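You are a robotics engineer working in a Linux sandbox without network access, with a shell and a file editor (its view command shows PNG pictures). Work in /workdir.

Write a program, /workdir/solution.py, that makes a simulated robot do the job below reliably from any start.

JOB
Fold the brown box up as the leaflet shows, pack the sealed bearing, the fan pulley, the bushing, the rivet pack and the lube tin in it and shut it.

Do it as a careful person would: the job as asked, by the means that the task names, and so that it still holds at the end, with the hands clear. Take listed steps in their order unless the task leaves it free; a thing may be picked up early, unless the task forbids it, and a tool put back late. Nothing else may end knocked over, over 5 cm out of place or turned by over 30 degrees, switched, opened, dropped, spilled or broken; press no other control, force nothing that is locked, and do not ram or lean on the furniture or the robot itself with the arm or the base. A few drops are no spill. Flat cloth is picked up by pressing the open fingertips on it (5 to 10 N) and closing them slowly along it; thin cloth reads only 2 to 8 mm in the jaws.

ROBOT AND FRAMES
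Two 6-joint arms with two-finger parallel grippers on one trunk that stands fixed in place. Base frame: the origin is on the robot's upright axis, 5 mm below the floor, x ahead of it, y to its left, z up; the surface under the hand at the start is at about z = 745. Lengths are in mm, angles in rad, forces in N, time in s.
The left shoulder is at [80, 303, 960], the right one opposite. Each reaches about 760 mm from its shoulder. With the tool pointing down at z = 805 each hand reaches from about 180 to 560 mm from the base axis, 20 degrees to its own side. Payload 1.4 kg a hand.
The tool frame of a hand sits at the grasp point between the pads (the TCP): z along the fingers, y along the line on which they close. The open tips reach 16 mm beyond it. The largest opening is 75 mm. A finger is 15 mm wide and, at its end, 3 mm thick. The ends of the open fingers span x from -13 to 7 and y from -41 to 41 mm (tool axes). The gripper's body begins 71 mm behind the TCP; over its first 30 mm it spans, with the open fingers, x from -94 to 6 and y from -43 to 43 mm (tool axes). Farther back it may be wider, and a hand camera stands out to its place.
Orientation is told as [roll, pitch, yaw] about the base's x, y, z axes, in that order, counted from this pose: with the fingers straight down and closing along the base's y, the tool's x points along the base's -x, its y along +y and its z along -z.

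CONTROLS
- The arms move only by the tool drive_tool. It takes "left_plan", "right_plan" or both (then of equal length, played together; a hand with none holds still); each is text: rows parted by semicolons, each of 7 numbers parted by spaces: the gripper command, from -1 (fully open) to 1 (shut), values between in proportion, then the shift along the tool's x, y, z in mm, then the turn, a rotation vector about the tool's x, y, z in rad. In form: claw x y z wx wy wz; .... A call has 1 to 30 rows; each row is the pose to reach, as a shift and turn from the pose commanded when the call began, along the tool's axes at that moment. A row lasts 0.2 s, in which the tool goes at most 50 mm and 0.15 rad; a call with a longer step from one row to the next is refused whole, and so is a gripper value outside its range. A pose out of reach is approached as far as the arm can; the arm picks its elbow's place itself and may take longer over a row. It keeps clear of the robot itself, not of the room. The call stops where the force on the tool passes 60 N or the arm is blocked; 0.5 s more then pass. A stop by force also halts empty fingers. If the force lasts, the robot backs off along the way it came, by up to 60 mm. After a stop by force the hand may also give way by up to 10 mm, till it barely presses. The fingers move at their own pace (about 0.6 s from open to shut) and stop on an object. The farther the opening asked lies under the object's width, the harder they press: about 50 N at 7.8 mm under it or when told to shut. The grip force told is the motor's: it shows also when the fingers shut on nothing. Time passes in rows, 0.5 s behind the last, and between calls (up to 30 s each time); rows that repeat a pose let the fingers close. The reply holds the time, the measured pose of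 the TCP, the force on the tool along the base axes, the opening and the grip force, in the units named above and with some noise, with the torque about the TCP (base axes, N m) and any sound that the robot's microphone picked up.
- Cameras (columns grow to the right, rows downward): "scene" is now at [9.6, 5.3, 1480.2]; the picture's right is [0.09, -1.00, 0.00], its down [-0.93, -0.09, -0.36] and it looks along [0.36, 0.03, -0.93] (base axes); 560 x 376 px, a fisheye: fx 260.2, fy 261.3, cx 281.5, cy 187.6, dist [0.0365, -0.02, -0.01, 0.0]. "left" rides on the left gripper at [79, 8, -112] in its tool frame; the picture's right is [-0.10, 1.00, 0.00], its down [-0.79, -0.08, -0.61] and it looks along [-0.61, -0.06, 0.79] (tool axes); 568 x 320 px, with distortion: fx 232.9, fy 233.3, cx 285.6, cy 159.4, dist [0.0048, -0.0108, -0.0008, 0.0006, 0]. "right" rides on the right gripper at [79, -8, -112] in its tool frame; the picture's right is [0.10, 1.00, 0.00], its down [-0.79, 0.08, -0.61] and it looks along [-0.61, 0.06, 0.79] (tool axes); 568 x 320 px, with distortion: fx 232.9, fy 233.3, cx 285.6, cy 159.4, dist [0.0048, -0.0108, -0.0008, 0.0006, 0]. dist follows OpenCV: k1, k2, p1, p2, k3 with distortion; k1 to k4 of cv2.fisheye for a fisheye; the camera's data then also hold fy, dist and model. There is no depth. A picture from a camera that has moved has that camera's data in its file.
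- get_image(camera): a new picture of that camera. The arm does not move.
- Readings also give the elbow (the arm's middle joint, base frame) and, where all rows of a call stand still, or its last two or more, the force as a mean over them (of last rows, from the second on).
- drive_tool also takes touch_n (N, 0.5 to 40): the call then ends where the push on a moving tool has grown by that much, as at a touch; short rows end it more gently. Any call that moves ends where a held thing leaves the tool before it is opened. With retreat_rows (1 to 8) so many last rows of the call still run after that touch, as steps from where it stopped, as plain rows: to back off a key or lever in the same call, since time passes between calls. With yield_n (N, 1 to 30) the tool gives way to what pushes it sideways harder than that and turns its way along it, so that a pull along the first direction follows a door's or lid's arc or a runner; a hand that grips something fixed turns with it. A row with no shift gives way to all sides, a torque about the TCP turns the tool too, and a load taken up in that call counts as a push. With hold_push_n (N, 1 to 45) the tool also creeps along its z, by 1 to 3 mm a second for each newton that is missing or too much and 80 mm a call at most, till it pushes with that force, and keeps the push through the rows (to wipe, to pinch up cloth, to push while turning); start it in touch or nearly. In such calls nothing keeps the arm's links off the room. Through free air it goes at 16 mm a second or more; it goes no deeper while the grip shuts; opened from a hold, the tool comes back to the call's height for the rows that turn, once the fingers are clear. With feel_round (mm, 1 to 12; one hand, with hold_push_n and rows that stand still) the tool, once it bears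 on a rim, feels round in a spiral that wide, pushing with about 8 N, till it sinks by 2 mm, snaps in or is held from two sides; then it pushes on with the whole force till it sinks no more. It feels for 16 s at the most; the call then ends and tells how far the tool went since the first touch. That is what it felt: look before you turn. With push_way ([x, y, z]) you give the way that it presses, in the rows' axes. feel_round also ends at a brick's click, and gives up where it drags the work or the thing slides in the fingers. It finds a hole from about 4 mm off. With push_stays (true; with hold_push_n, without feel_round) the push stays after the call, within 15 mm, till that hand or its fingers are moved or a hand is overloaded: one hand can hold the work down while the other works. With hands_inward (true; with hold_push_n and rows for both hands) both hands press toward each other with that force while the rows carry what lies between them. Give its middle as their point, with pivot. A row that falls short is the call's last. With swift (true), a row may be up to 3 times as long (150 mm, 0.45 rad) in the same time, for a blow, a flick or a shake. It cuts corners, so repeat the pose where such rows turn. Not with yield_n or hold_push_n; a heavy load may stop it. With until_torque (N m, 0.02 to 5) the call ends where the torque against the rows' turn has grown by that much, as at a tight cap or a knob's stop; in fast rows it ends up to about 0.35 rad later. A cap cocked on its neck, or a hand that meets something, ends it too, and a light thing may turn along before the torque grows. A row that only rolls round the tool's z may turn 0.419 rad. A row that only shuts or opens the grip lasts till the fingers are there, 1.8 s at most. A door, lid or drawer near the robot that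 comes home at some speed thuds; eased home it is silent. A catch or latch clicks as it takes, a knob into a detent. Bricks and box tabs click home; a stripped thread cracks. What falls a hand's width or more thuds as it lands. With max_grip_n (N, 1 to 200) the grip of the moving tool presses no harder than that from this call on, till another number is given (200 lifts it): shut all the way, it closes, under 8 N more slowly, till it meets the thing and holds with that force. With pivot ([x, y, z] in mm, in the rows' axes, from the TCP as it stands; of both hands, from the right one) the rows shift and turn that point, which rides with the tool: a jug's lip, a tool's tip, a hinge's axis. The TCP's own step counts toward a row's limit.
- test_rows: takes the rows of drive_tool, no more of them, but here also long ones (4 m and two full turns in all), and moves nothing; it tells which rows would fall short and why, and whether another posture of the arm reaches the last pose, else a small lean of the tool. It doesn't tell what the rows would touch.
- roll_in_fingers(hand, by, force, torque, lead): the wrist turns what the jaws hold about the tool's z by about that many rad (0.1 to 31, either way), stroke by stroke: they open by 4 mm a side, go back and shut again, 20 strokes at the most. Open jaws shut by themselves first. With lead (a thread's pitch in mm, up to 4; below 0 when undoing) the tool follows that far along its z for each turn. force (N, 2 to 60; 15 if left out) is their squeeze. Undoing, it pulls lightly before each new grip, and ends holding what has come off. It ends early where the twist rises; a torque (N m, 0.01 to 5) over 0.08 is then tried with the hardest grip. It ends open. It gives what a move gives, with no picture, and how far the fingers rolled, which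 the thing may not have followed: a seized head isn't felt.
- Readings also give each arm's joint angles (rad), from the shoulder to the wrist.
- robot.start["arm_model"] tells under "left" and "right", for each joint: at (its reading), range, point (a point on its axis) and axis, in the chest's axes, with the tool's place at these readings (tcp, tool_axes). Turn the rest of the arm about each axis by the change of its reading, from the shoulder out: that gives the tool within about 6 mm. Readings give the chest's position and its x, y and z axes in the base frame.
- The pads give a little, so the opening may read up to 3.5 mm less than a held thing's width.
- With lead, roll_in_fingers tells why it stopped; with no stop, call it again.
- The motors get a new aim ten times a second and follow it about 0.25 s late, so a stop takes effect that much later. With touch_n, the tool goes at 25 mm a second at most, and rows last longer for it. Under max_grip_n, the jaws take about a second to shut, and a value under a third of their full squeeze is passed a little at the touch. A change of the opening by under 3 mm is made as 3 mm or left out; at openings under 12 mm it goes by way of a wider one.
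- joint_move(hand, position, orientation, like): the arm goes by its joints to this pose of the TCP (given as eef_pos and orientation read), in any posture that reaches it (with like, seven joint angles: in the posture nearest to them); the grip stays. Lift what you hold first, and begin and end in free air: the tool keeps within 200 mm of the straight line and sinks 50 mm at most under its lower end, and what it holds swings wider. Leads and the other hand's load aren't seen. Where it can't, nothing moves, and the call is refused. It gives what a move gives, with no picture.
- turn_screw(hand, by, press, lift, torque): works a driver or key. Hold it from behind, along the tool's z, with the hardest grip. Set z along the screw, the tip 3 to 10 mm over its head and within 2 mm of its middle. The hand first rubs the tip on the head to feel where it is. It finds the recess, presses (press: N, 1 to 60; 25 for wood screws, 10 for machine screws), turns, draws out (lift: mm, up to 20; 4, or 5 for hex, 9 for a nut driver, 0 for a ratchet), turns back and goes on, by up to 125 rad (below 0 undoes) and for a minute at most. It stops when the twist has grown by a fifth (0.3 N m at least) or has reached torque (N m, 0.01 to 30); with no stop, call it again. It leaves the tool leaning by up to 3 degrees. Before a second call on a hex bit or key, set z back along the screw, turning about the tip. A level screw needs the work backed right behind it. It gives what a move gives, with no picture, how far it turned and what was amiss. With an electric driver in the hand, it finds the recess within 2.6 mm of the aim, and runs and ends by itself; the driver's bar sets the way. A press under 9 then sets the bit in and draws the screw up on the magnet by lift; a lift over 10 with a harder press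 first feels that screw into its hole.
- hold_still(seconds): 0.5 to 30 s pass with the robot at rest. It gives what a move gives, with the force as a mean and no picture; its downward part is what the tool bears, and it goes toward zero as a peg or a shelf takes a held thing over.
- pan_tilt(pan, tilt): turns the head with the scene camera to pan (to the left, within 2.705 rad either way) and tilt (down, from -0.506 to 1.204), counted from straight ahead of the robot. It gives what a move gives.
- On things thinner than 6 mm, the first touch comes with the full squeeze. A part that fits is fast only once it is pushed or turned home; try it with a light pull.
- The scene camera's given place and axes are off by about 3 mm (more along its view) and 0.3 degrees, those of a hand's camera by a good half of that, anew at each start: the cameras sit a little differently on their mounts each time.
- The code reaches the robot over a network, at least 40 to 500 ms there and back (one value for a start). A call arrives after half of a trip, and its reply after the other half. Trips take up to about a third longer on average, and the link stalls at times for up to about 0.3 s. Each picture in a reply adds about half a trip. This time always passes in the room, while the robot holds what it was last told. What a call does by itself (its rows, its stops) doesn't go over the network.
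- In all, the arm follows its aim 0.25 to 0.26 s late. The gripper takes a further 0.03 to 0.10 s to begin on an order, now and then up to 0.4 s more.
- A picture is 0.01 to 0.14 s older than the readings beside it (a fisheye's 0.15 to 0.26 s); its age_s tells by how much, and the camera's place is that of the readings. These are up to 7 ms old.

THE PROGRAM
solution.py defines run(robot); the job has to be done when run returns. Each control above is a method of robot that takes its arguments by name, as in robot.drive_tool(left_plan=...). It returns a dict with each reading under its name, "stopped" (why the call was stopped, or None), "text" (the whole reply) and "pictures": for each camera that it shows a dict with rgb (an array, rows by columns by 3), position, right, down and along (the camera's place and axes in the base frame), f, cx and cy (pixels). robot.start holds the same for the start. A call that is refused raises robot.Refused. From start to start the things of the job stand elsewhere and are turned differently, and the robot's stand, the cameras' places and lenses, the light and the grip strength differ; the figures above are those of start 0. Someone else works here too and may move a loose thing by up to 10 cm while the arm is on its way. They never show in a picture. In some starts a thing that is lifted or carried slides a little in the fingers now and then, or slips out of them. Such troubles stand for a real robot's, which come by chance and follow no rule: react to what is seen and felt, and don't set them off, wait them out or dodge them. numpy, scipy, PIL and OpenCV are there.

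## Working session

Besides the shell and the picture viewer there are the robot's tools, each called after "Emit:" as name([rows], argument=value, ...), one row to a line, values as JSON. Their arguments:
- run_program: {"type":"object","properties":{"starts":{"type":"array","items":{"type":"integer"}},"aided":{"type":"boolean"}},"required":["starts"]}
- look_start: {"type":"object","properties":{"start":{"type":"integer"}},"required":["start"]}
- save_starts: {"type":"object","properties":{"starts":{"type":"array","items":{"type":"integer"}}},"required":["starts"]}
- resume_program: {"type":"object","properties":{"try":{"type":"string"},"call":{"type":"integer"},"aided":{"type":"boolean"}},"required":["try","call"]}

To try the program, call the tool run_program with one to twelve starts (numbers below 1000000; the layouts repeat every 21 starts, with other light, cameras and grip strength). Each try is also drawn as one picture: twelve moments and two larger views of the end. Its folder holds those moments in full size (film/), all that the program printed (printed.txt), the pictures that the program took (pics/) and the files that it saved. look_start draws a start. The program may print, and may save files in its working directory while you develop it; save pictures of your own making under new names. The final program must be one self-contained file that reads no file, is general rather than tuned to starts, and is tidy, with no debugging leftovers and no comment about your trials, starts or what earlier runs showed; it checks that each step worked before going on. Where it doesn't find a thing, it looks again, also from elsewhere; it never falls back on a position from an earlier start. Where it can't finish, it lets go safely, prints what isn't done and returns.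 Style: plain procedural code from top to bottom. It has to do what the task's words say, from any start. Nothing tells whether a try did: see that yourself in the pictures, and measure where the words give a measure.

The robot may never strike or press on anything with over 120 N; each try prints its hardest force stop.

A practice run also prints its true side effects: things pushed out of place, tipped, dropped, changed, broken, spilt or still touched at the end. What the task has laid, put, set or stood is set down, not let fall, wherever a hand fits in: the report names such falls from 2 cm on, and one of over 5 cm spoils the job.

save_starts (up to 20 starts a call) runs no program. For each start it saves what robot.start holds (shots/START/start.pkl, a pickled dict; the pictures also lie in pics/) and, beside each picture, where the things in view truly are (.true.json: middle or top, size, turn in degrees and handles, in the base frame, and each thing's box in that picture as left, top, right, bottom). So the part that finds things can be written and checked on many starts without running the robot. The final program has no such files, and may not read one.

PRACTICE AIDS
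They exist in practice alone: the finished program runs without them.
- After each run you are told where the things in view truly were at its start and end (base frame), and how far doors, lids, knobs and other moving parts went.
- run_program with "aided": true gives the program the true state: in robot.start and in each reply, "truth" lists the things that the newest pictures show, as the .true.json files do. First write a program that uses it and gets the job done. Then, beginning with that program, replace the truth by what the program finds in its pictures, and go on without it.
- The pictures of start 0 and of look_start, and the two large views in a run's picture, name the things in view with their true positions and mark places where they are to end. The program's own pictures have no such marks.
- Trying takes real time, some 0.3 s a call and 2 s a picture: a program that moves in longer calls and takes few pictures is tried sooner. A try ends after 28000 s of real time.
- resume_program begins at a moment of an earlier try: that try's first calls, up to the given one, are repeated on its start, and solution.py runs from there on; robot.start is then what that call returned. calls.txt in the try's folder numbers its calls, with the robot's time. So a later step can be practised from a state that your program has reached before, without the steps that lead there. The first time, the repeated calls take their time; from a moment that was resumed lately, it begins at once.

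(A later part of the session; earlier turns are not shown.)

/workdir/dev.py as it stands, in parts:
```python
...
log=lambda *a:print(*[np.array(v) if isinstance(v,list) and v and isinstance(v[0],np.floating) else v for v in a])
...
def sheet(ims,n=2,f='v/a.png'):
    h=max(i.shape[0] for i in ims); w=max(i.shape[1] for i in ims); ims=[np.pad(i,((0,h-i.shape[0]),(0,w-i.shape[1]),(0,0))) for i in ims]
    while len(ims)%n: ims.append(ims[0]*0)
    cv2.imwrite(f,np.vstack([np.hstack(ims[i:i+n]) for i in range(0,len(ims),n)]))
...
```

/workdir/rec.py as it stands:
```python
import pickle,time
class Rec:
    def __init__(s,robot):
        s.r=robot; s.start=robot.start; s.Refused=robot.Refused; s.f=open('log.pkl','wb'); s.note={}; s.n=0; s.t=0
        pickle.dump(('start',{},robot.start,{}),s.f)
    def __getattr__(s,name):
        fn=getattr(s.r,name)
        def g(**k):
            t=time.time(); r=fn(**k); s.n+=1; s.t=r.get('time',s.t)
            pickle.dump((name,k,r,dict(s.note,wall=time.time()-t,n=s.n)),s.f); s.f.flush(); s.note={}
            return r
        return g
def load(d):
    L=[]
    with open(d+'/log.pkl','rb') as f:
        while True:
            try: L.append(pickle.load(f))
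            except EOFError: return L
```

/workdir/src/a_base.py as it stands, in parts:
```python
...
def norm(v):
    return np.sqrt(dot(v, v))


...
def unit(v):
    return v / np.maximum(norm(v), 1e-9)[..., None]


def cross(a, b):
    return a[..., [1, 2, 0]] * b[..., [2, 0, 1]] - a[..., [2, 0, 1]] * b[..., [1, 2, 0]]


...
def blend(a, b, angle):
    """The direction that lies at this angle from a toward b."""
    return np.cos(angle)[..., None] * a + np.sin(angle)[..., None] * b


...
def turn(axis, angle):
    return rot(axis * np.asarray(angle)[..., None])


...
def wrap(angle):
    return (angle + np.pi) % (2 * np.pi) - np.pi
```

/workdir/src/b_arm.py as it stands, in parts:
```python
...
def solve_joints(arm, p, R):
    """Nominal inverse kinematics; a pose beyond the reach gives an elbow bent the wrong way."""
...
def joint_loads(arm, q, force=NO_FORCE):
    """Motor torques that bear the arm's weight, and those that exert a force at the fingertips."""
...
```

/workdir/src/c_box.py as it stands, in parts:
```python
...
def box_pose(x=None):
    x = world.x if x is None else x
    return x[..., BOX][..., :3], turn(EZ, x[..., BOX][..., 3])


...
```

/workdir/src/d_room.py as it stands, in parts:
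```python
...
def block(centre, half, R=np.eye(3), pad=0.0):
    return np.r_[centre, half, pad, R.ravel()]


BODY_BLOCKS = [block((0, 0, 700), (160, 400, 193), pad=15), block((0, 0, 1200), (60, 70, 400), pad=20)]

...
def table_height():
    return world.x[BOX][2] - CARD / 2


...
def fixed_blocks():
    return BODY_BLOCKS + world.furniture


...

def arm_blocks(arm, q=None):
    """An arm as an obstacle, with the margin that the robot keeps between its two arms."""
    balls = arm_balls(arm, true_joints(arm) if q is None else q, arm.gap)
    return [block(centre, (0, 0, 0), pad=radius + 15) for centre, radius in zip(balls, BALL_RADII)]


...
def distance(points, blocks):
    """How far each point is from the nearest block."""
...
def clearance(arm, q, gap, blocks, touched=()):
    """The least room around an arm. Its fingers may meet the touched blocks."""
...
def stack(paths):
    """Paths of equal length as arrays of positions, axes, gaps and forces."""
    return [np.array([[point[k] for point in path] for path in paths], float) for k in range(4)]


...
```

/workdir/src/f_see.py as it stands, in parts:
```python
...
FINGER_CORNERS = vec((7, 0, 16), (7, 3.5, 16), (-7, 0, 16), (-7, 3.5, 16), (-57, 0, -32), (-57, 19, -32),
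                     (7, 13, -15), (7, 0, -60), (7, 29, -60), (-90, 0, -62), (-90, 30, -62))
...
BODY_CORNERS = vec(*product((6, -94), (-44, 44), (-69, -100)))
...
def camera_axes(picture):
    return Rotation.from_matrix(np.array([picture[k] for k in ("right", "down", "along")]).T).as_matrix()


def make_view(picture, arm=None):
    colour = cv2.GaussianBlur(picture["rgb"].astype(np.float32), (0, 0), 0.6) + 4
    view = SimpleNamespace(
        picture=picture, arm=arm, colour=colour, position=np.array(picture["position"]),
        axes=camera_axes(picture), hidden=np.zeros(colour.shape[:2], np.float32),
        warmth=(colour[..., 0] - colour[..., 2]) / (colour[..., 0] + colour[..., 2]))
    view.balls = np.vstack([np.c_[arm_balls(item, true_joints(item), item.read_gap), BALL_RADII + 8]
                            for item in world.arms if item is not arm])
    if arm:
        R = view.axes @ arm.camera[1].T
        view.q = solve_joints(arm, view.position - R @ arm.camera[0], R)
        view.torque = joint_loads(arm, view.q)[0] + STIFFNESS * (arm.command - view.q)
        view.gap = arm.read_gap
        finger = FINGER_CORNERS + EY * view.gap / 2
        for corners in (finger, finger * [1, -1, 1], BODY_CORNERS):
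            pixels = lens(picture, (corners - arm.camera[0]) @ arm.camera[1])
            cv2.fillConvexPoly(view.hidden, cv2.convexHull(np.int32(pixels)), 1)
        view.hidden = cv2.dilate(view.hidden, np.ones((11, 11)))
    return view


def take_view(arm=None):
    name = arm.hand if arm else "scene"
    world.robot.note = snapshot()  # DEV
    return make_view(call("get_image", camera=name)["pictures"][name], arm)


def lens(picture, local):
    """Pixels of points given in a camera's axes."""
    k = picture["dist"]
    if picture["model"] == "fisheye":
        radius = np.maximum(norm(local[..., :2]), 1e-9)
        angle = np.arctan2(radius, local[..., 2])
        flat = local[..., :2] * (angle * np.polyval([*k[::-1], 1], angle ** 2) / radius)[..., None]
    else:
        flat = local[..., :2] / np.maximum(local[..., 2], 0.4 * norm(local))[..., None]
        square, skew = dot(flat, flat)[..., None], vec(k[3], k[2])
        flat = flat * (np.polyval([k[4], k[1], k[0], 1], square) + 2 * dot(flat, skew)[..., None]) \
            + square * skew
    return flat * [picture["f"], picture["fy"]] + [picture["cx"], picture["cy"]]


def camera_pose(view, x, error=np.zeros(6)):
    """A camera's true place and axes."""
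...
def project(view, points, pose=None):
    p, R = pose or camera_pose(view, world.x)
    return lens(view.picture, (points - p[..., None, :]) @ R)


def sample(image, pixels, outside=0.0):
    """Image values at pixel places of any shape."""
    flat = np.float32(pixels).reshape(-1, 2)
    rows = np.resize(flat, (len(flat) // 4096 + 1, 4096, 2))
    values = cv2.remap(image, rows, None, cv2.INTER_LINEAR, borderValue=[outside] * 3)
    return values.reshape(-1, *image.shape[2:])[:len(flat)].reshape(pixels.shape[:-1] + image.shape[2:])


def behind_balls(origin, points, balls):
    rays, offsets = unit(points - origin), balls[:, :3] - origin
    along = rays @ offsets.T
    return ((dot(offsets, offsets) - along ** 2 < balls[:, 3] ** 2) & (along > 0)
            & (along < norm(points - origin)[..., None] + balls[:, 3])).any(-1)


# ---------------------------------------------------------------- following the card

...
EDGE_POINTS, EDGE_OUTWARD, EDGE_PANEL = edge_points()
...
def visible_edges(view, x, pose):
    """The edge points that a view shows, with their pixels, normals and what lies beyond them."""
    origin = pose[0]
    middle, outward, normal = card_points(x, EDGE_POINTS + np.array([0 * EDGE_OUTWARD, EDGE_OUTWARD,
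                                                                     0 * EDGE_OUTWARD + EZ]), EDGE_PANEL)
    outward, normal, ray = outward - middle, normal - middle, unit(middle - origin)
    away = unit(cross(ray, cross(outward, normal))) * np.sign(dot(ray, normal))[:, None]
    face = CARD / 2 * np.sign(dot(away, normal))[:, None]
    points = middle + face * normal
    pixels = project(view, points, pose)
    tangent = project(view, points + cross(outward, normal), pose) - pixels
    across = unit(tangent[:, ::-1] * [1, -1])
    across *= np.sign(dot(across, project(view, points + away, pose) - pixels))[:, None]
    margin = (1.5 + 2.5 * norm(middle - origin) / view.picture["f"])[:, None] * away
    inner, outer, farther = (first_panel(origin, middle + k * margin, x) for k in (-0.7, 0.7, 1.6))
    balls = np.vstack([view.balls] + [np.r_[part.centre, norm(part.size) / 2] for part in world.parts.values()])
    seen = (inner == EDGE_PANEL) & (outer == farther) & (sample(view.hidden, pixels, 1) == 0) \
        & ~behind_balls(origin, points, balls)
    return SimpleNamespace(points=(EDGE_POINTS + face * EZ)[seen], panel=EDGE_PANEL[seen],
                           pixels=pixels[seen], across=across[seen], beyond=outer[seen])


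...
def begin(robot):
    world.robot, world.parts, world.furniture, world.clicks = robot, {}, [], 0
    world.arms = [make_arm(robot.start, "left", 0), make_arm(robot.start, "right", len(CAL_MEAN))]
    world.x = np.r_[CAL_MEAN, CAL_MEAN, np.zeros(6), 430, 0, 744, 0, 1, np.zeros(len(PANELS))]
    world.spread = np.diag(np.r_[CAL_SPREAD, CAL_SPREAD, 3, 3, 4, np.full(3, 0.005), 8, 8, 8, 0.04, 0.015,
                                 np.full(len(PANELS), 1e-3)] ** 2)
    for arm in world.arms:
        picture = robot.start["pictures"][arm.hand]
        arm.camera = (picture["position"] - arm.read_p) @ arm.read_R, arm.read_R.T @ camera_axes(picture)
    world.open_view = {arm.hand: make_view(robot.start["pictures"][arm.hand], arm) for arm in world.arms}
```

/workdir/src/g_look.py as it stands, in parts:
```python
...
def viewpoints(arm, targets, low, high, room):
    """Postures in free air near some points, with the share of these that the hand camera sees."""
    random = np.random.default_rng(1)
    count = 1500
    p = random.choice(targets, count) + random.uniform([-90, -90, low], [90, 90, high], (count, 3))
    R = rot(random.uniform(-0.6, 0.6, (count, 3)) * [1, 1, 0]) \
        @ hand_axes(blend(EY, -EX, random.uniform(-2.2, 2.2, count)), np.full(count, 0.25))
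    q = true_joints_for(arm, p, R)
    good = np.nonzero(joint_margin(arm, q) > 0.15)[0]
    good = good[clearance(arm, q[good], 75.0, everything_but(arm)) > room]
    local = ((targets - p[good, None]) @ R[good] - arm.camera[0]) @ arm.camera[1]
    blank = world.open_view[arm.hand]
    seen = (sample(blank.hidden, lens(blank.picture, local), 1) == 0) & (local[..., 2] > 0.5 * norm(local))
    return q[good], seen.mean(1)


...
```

View /workdir/v/a.png

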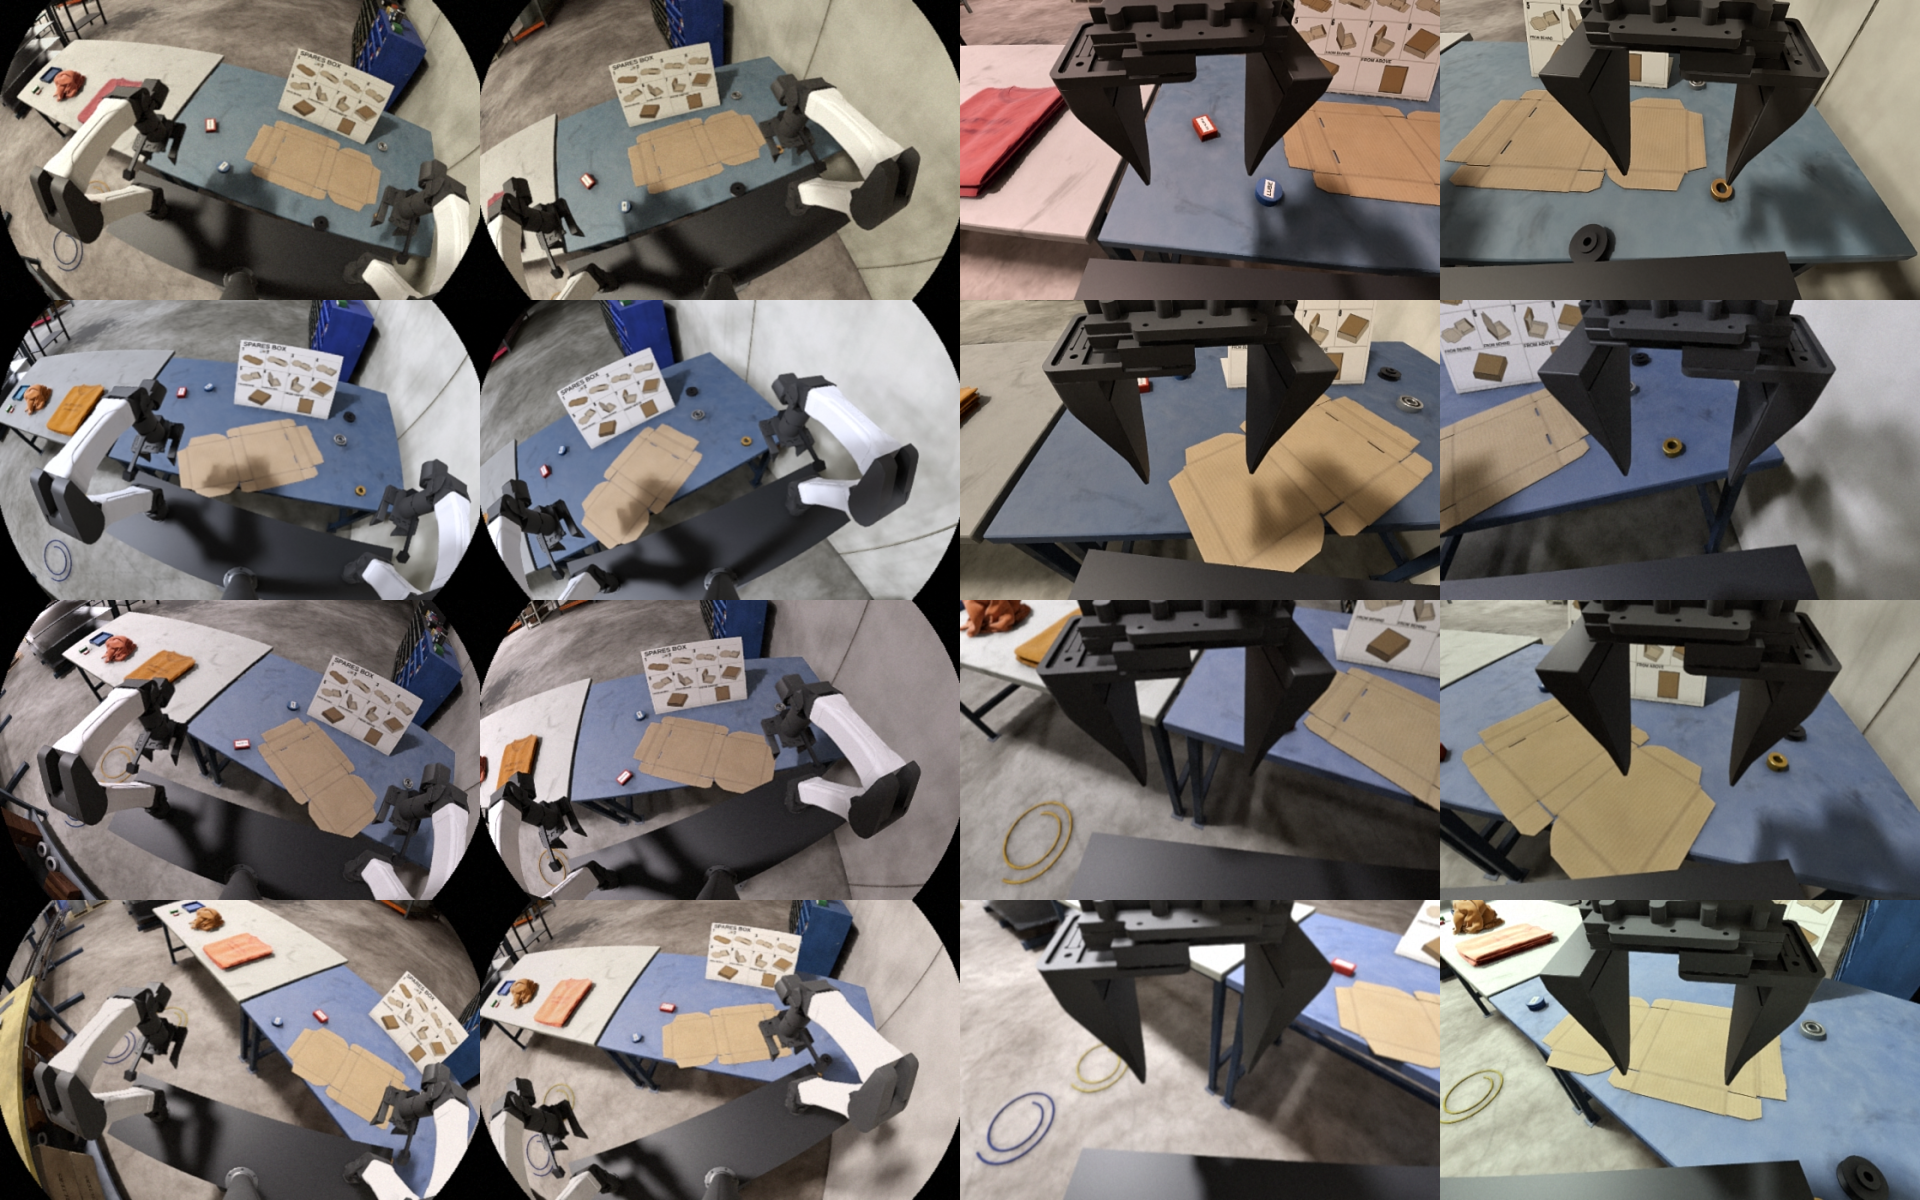

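```bash
cd /workdir && cat > data.py <<'E'
"""offline data: views with truth"""
from dev import *
import rec,json,copy
NAMES=['sealed bearing','fan pulley','bushing','rivet pack','lube tin']
class Bot:
    def __init__(s,start): s.start=start; s.n=0
def arm_of(cam): return {a.hand:a for a in world.arms}.get(cam)
def shot(i):
    st=pickle.load(open(f'{D}/shots/{i}/start.pkl','rb')); begin(Bot(st)); T={}
    for c in('scene','left','right'):
        for t in json.load(open(f'{D}/shots/{i}/pics/000_{c}.true.json'))['things']: T[t['name']]=t
    return [make_view(st['pictures'][c],arm_of(c)) for c in('scene','left','right')],T
SHOTS=list(range(21))+list(range(100,108))+[5008,77009]
def run_views(d):
    """yields (call number, view, truth so far); world is as it was at that picture"""
    L=rec.load(d); T={}
    for name,k,r,note in L:
        for t in r.get('truth',[]): T[t['name']]=t
        if 'world' in note:
            vars(world).update(pickle.loads(note['world'])); world.last=r
            yield note['n'],make_view(r['pictures'][k['camera']],arm_of(k['camera'])),T
E
cat > t2.py <<'E'
from data import *
g=np.stack(np.meshgrid(np.arange(50,-50,-1.25),np.arange(50,-50,-1.25),[0],indexing='ij'),-1)[:,:,0]
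cols=[];W=[]
for i in SHOTS:
    V,T=shot(i); col=[]
    for n in NAMES:
        im=np.zeros((80,80,3),np.uint8)
        if n in T: im=sample(V[0].picture['rgb'],project(V[0],g+T[n]['centre']+EZ*T[n]['size'][2]/2))
        col.append(im)
    cols.append(np.vstack(col))
cols.append(cols[0]*0)
im=np.vstack([np.hstack(cols[:16]),np.hstack(cols[16:])])
H={n:[] for n in NAMES}
for i in SHOTS:
    V,T=shot(i)
    for v,c in zip(V[1:],('left','right')):
        for t in json.load(open(f'shots/{i}/pics/000_{c}.true.json'))['things']:
            if t['name'] in H:
                l,u,r,b=t['box']; px=vec((l+r)/2,(u+b)/2)
                if sample(v.hidden,px[None],1)[0]==0 and 20<px[1]<300:
                    H[t['name']].append(cv2.resize(cv2.getRectSubPix(v.picture['rgb'],(64,64),tuple(px)),(80,80)))
print({n:len(h) for n,h in H.items()})
im=np.vstack([im]+[np.hstack((h+[h[0]*0]*16)[:16]) for h in H.values()])
cv2.imwrite('v/a.png',im[...,::-1])
E
python t2.py
```

```text
Traceback (most recent call last):
  File "/workdir/t2.py", line 19, in <module>
    l,u,r,b=t['box']; px=vec((l+r)/2,(u+b)/2)
            ~^^^^^^^
KeyError: 'box'
```

View /workdir/v/a.png

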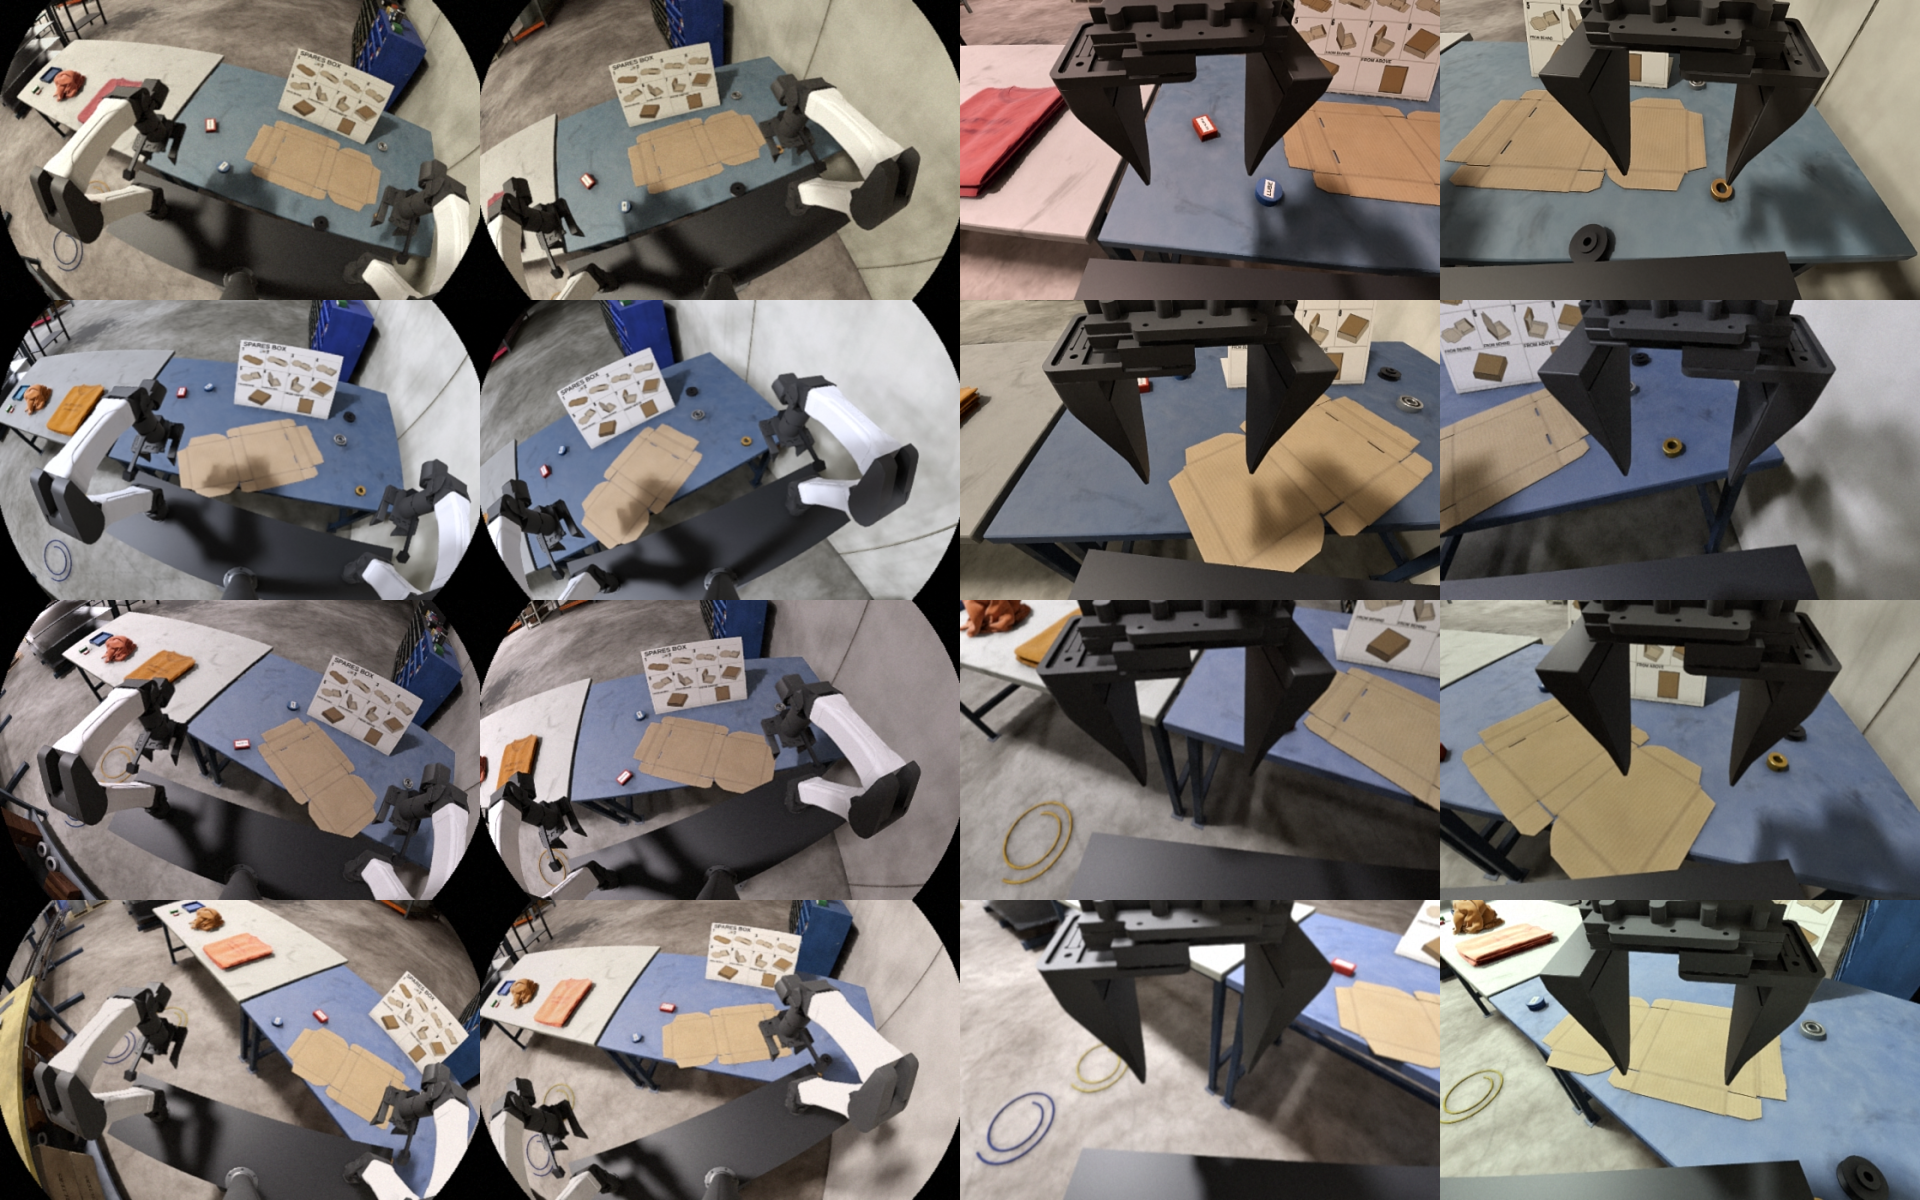

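```bash
cd /workdir && rm v/a.png; sed -i "s/if t\['name'\] in H:/if t['name'] in H and 'box' in t:/" t2.py && python t2.py
```

```text
{'sealed bearing': 28, 'fan pulley': 33, 'bushing': 27, 'rivet pack': 37, 'lube tin': 32}
```

View /workdir/v/a.png

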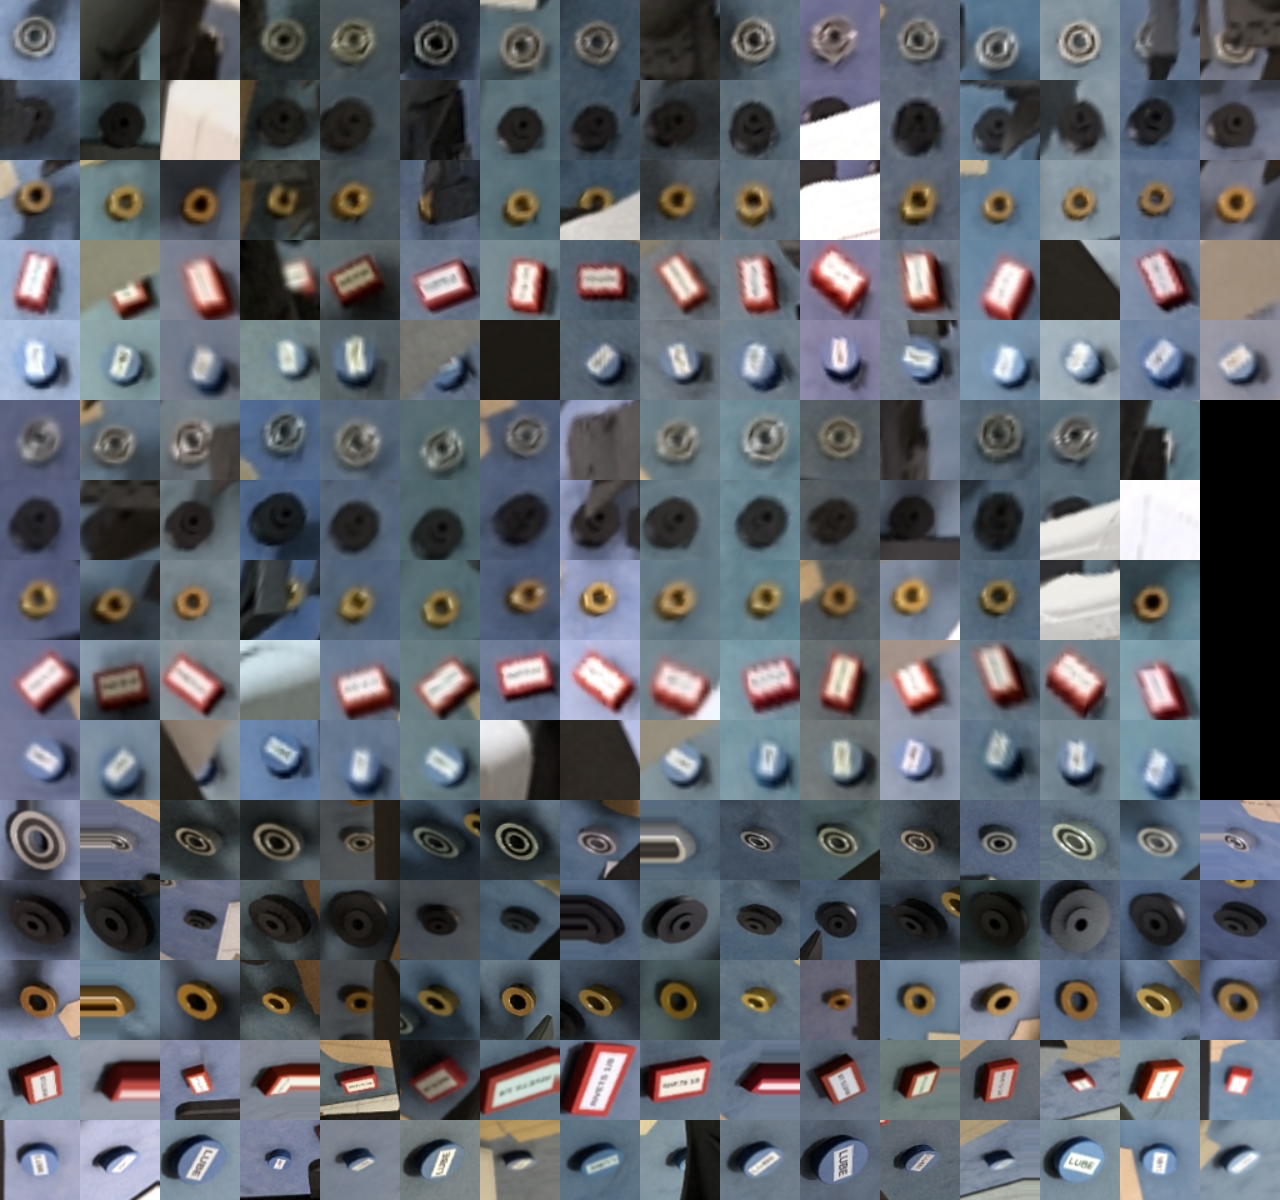

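```bash
cd /workdir && cat > t2.py <<'E'
from data import *
ims=[]
for s in (22,23,25,31):
    for n,v,T in run_views(f'runs/046_start{s}'):
        if n==(6 if s!=31 else 8):
            z=T['brown box']['centre'][2]
            g=np.stack(np.meshgrid(np.arange(1400,0,-3.),np.arange(700,-1000,-3.),[z],indexing='ij'),-1)[:,:,0]
            im=sample(v.picture['rgb'],project(v,g)).copy(); 
            o=v.position
            P=np.array([[160,400,893],[160,-400,893],[0,-400,893],[0,400,893.]]); P=o+(P-o)*((z-o[2])/(P[:,2]-o[2]))[:,None]
            cv2.polylines(im,[np.int32(np.c_[700-P[:,1],1400-P[:,0]]/3)],1,(0,255,0))
            ims.append(im[...,::-1]); print(s,o,z)
sheet(ims)
E
python t2.py
```

```text
22 [  16.5   22.9 1489.4] 733.0
23 [  16.4   22.9 1489.4] 748.0
25 [  16.3   22.9 1489.2] 745.0
31 [  13.8  -28.9 1489.3] 749.0
```

View /workdir/v/a.png

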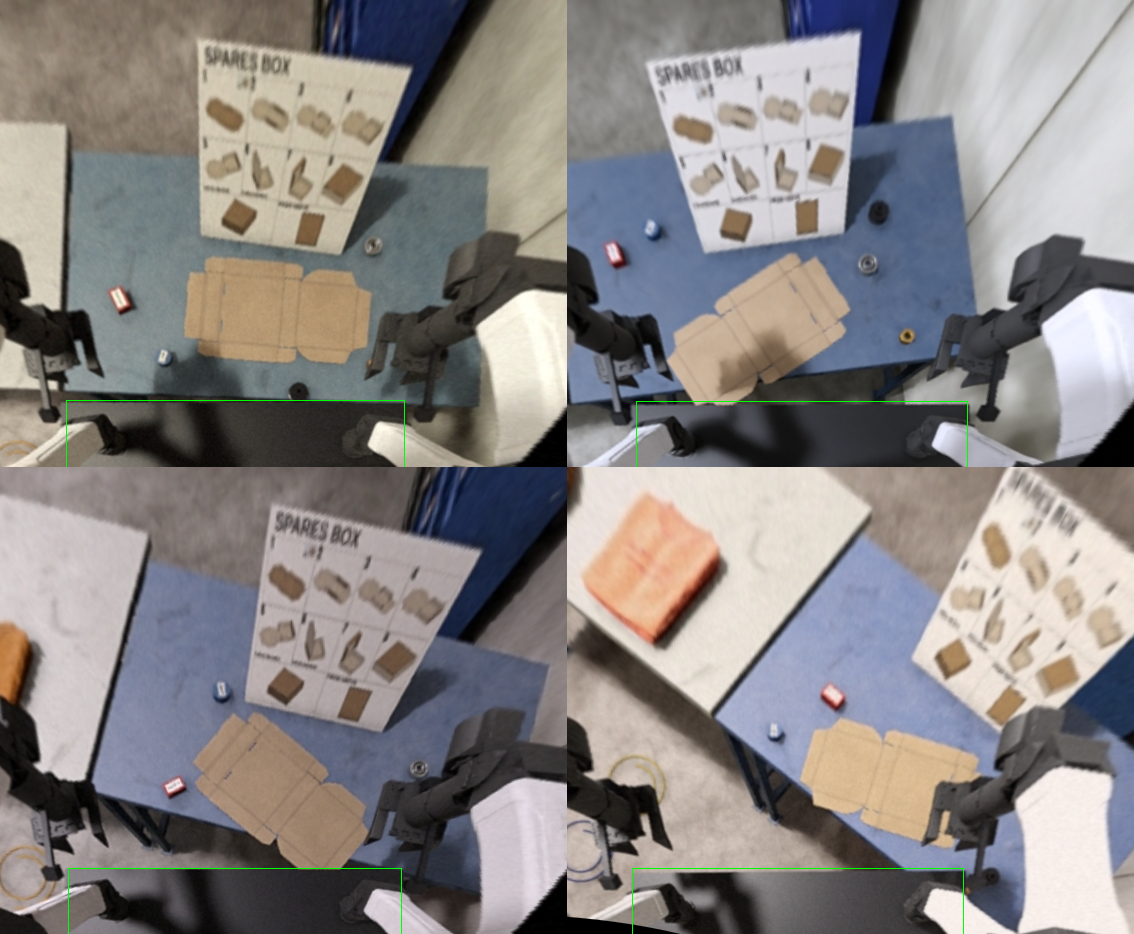

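```bash
cd /workdir && cp -r src old/src_045 && python - <<'E'
s=open('src/f_see.py').read()
a=s.index('def make_view'); b=s.index('def take_view')
s=s[:a]+'''def make_view(picture, arm=None):
    """A picture with what is needed to read it: the camera's joints, and where the robot is in the way."""
    colour = cv2.GaussianBlur(picture["rgb"].astype(np.float32), (0, 0), 0.6) + 4
    view = SimpleNamespace(
        picture=picture, arm=arm, colour=colour, position=np.array(picture["position"]),
        axes=camera_axes(picture), warmth=warmth_of(colour), gripper=np.zeros(colour.shape[:2], np.float32))
    if arm:
        R = view.axes @ arm.camera[1].T
        view.q = solve_joints(arm, view.position - R @ arm.camera[0], R)
        view.torque = joint_loads(arm, view.q)[0] + STIFFNESS * (arm.command - view.q)
        view.gap = arm.read_gap
        finger = FINGER_CORNERS + EY * view.gap / 2
        for corners in (finger, finger * [1, -1, 1], BODY_CORNERS):
            pixels = lens(picture, (corners - arm.camera[0]) @ arm.camera[1])
            cv2.fillConvexPoly(view.gripper, cv2.convexHull(np.int32(pixels)), 1)
        view.gripper = cv2.dilate(view.gripper, np.ones((11, 11)))
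    arms = [ball for item in world.arms if item is not arm for ball in arm_blocks(item, margin=7)]
    view.hidden = np.maximum(view.gripper, covered(view, arms + [PLINTH]))
    return view


def warmth_of(colour):
    return (colour[..., 0] - colour[..., 2]) / (colour[..., 0] + colour[..., 2])


def covered(view, blocks):
    """The pixels whose rays meet any of these blocks."""
    picture, (height, width) = view.picture, view.warmth.shape
    pixels = np.stack(np.meshgrid(np.arange(1.5, width, 4), np.arange(1.5, height, 4)), -1)
    flat = (pixels - [picture["cx"], picture["cy"]]) / [picture["f"], picture["fy"]]
    angles = np.linspace(0, 1.4, 50)
    angle = np.interp(norm(flat), (lens(picture, blend(EZ, EX, angles))[:, 0] - picture["cx"]) / picture["f"], angles)
    origin, R = camera_pose(view, world.x)
    rays = blend(R[:, 2], unit(flat) @ R[:, :2].T, angle)
    met = np.zeros(angle.shape, bool)
    for item in blocks:
        offset, axes = item[:3] - origin, item[7:].reshape(3, 3)
        if item[3:6].any():
            local = rays @ axes + 1e-9
            middle, half = offset @ axes / local, (item[3:6] + item[6]) / np.abs(local)
            met |= np.maximum((middle - half).max(-1), 0) < (middle + half).min(-1)
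        else:
            met |= rays @ offset > np.sqrt(max(offset @ offset - item[6] ** 2, 0))
    return np.float32(cv2.resize(np.float32(met), (width, height)) > 0.5)


'''+s[b:]
s=s.replace('''np.maximum(local[..., 2], 0.4 * norm(local))[..., None]
        square, skew = dot(flat, flat)[..., None], vec(k[3], k[2])''','''np.maximum(local[..., 2], 0.05 * norm(local))[..., None]
        square, skew = np.minimum(dot(flat, flat), 2.5)[..., None], vec(k[3], k[2])''')
a=s.index('def behind_balls'); b=s.index('# ---------------------------------------------------------------- following the card')
s=s[:a]+s[b:]
s=s.replace('''    balls = np.vstack([view.balls] + [np.r_[part.centre, norm(part.size) / 2] for part in world.parts.values()])
    seen = (inner == EDGE_PANEL) & (outer == farther) & (sample(view.hidden, pixels, 1) == 0) \\
        & ~behind_balls(origin, points, balls)
''','''    seen = (inner == EDGE_PANEL) & (outer == farther) & (sample(view.hidden, pixels, 1) == 0)
''')
open('src/f_see.py','w').write(s)
s=open('src/d_room.py').read()
s=s.replace('''BODY_BLOCKS = [block((0, 0, 700), (160, 400, 193), pad=15), block(''','''PLINTH = block((0, 0, 820), (160, 410, 73))
BODY_BLOCKS = [block((0, 0, 700), (160, 405, 193), pad=15), block(''')
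s=s.replace('''def arm_blocks(arm, q=None):
    """An arm as an obstacle, with the margin that the robot keeps between its two arms."""''','''def arm_blocks(arm, q=None, margin=15):''').replace("pad=radius + 15)","pad=radius + margin)")
open('src/d_room.py','w').write(s)
s=open('src/g_look.py').read()
s=s.replace("sample(blank.hidden,","sample(blank.gripper,")
open('src/g_look.py','w').write(s)
E
cat > src/g_find.py <<'E'
# ---------------------------------------------------------------- finding the blank and the furniture

def level_grid(middle, half, step):
    """Points of a level rectangle, with x along the rows."""
    counts = np.ceil(np.broadcast_to(half, 2) / step)
    x, y = np.meshgrid(*[step * np.arange(-n, n + 1) for n in counts], indexing="ij")
    return middle + np.stack([x, y, 0 * x], -1)


def from_above(view, grid):
    """The colours that a view shows at the points of a grid, and which of them it shows."""
    pixels = project(view, grid)
    colour = sample(view.colour, pixels, 4)
    return colour, (sample(view.hidden, pixels, 1) == 0) & (colour.max(-1) > 8)


def correlate(image, kernel):
    return cv2.filter2D(np.float32(image), -1, np.float32(kernel), borderType=cv2.BORDER_CONSTANT)


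def best_match(grid, evidence, pattern, yaws):
    """The score, place and yaw at which a square pattern, drawn at the grid's scale, fits best."""
    found, size = [], len(pattern)
    for yaw in yaws:
        turning = cv2.getRotationMatrix2D((size // 2, size // 2), yaw / DEG, 1)
        score = correlate(evidence, cv2.warpAffine(np.float32(pattern), turning, (size, size)))
        found.append((score.max() / np.abs(pattern).sum(), grid.reshape(-1, 3)[score.argmax()], yaw))
    return max(found, key=lambda item: item[0])


def on_blank(points):
    """Which of these points of the box frame lie over the flat blank."""
    inside = np.zeros(points.shape[:-1], bool)
    for item in PANELS.values():
        outward = cross(np.roll(item.outline, -1, 0) - item.outline, EZ)
        inside |= (points @ outward.T <= dot(item.outline, outward)).all(-1)
    return inside


def room_map(views):
    """The table's level as the head sees it: a grid, its colours and where they are known."""
    grid = level_grid(vec(550, 0, world.x[BOX][2]), vec(550, 1100), 4)
    colours, seen = map(np.array, zip(*[from_above(view, grid) for view in views]))
    weights = seen[..., None] + 1e-6
    return grid, (colours * weights).sum(0) / weights.sum(0), seen.any(0)


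def find_blank(grid, colour, seen):
    shape = np.float32(on_blank(level_grid(80 * EY, 330, 4)))
    evidence = np.clip((warmth_of(colour) - 0.1) / 0.1, -1, 1) * seen
    score, middle, yaw = best_match(grid, evidence, shape - cv2.GaussianBlur(shape, (0, 0), 3),
                                    np.arange(-90, 270, 2) * DEG)
    log("blank %.2f" % score)  # DEV
    if score > 0.55:
        world.x[BOX] = *(middle - 80 * blend(EY, -EX, yaw)), yaw
    return score > 0.55


def best_span(positions, votes):
    """The total, the start and the end of the stretch of positions that has the most votes."""
    totals, edges = np.histogram(positions, np.arange(-1600, 1600, 8), weights=votes)
    totals = np.r_[0, np.cumsum(totals - 0.5)]
    end = np.argmax(totals - np.minimum.accumulate(totals))
    start = np.argmin(totals[:end + 1])
    return totals[end] - totals[start], edges[start], edges[end]


def find_furniture(grid, colour, seen):
    """Find the table by the colour around the blank, and the leaflet that stands on it."""
    origin, R = box_pose()
    outside = 4 * cv2.distanceTransform(np.uint8(~on_blank((grid - origin) @ R)), cv2.DIST_L2, 5)
    tone = np.log(colour / np.median(colour[seen & (outside > 10) & (outside < 60)], 0))
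    bare = (tone[..., 0] - tone[..., 2] < 0.2) & (tone[..., 0] > -1.1) | (outside < 8)
    pale = ~bare & (tone[..., 0] > 0)

    x, y, _ = np.moveaxis(level_grid(0, 260, 4), -1, 0)
    pattern = (np.abs(y) < 210) * (x >= 0) * (x < 70) * 2.0 - (np.abs(y) < 250) * (x > -24) * (x < 70)
    score, foot, yaw = best_match(grid, (1.0 * pale - bare) * seen, pattern - pattern.sum() / np.abs(pattern).sum()
                                  * np.abs(pattern), np.arange(-70, 71, 2) * DEG)
    log("leaflet %.2f" % score, foot, round(yaw / DEG))  # DEV
    R = turn(EZ, yaw)
    world.leaflet = [block(foot + R @ vec(87, 0, 125), (153, 222, 3), R @ turn(EY, -55 * DEG)),
                     block(foot + R @ vec(140, 0, 50), (70, 215, 50), R)] if score > 0.4 else []

    front = seen & ~(pale & (np.abs((grid - foot) @ R[:, 1]) < 300) & ((grid - foot) @ R[:, 0] > -10))
    points, votes, fits = grid[front], np.where(bare[front], 1.0, -1.0), []
    for yaw in np.arange(-60, 61) * DEG:
        x, y, _ = (points @ turn(EZ, yaw)).T
        middle = origin @ turn(EZ, yaw)
        _, right, left = best_span(y, votes * (np.abs(x - middle[0]) < 150))
        total, near, far = best_span(x, votes * (y > right) * (y < left))
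        fits.append((total, yaw, near, far, right, left))
    _, yaw, near, far, right, left = max(fits)
    log("table", round(yaw / DEG), near, far - near, right, left - right)  # DEV
    R = turn(EZ, yaw)
    world.table = block(R @ vec((near + far) / 2, (right + left) / 2, table_height()),
                        ((far - near) / 2, (left - right) / 2, 0.1), R)
    walls = [block(R @ vec(500, end, 1000), (1500, 200, 1000), R) for end in (right - 210, left + 210)]
    world.walls = [wall for wall in walls
                   if all(clearance(arm, REST_JOINTS, 75.0, [wall]) > 20 for arm in world.arms)]


E
python - <<'E'
s=open('/workdir/src/d_room.py').read()
s=s.replace("return BODY_BLOCKS + world.furniture","return BODY_BLOCKS + world.leaflet + world.walls")
open('/workdir/src/d_room.py','w').write(s)
s=open('/workdir/src/f_see.py').read()
s=s.replace("world.robot, world.parts, world.furniture, world.clicks = robot, {}, [], 0","world.robot, world.parts, world.leaflet, world.walls, world.clicks = robot, {}, [], [], 0")
open('/workdir/src/f_see.py','w').write(s)
E
cat > t2.py <<'E'
from data import *
import dev,sys,time
ims=[]
def one(tag,V,T):
    o=[]; dev.log=lambda *a:o.append(' '.join(map(str,a))); t0=time.time()
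    M=room_map(V); ok=find_blank(*M); b=T['brown box']
    if not ok: world.x[BOX]=*b['centre'],b['yaw']*DEG
    find_furniture(*M)
    print(tag,(world.x[BOX][:2]-b['centre'][:2]).round(),round(wrap(world.x[69]-b['yaw']*DEG)/DEG),'|'.join(o),'%.1fs'%(time.time()-t0))
    g,c,seen=M; im=np.uint8(np.clip(c*np.where(seen,1,.5)[...,None],0,255))[...,::-1].copy()
    for bl,col in(([world.table],(0,255,0)),(world.leaflet[:1],(0,0,255)),(world.walls,(255,0,255))):
        g2=g.copy(); g2[...,2]=table_height()
        cs,_=cv2.findContours(np.uint8(distance(g2,bl)<3),0,1); cv2.drawContours(im,cs,-1,col,1)
    ims.append(cv2.resize(im[::-1,::-1],None,fx=.8,fy=.8,interpolation=cv2.INTER_AREA))
if sys.argv[1]=='r':
    for s in range(21,32):
        X=list(run_views(f'runs/046_start{s}')); one(s,[v for n,v,T in X if not v.arm],X[-1][2])
else:
    for s in range(11,21):
        V,T=shot(s); one(s,V[:1],T)
sheet(ims,3)
E
rm -f v/a.png; python t2.py r
```

```text
21 [0. 0.] 0 blank 0.36|leaflet 0.87 [ 714. -352.  744.] -4|table -12 264 736 -568 1128 2.8s
22 [-4.  5.] 1 blank 0.58|leaflet 0.89 [ 658. -112.  744.] -8|table -2 200 720 -608 1120 2.6s
23 [0. 0.] 0 blank 0.35|leaflet 0.87 [674.  80. 744.] 8|table 7 264 728 -584 1176 2.1s
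24 [-2. -6.] 1 blank 0.56|leaflet 0.87 [722. 184. 744.] 12|table 3 248 728 -576 1208 2.2s
25 [0. 0.] 0 blank 0.38|leaflet 0.84 [ 654. -236.  744.] -12|table -14 296 728 -552 1080 2.7s
26 [5. 1.] 1 blank 0.55|leaflet 0.90 [730.  72. 744.] -4|table 14 272 728 -736 1216 2.4s
27 [-8. -2.] 0 blank 0.63|leaflet 0.86 [678.   4. 744.] -4|table 2 240 712 -576 1232 2.5s
28 [0. 0.] 0 blank 0.43|leaflet 0.85 [ 606. -192.  744.] -12|table -8 192 712 -560 1200 2.3s
29 [-2.  6.] 0 blank 0.60|leaflet 0.88 [678. -60. 744.] -18|table -9 232 720 -552 1120 2.1s
30 [0. 0.] 0 blank 0.38|leaflet 0.88 [722. 188. 744.] 14|table 14 296 736 -608 1168 2.5s
31 [0. 0.] 0 blank 0.41|leaflet 0.81 [ 706. -484.  744.] -40|table -39 336 728 -288 912 2.2s
```

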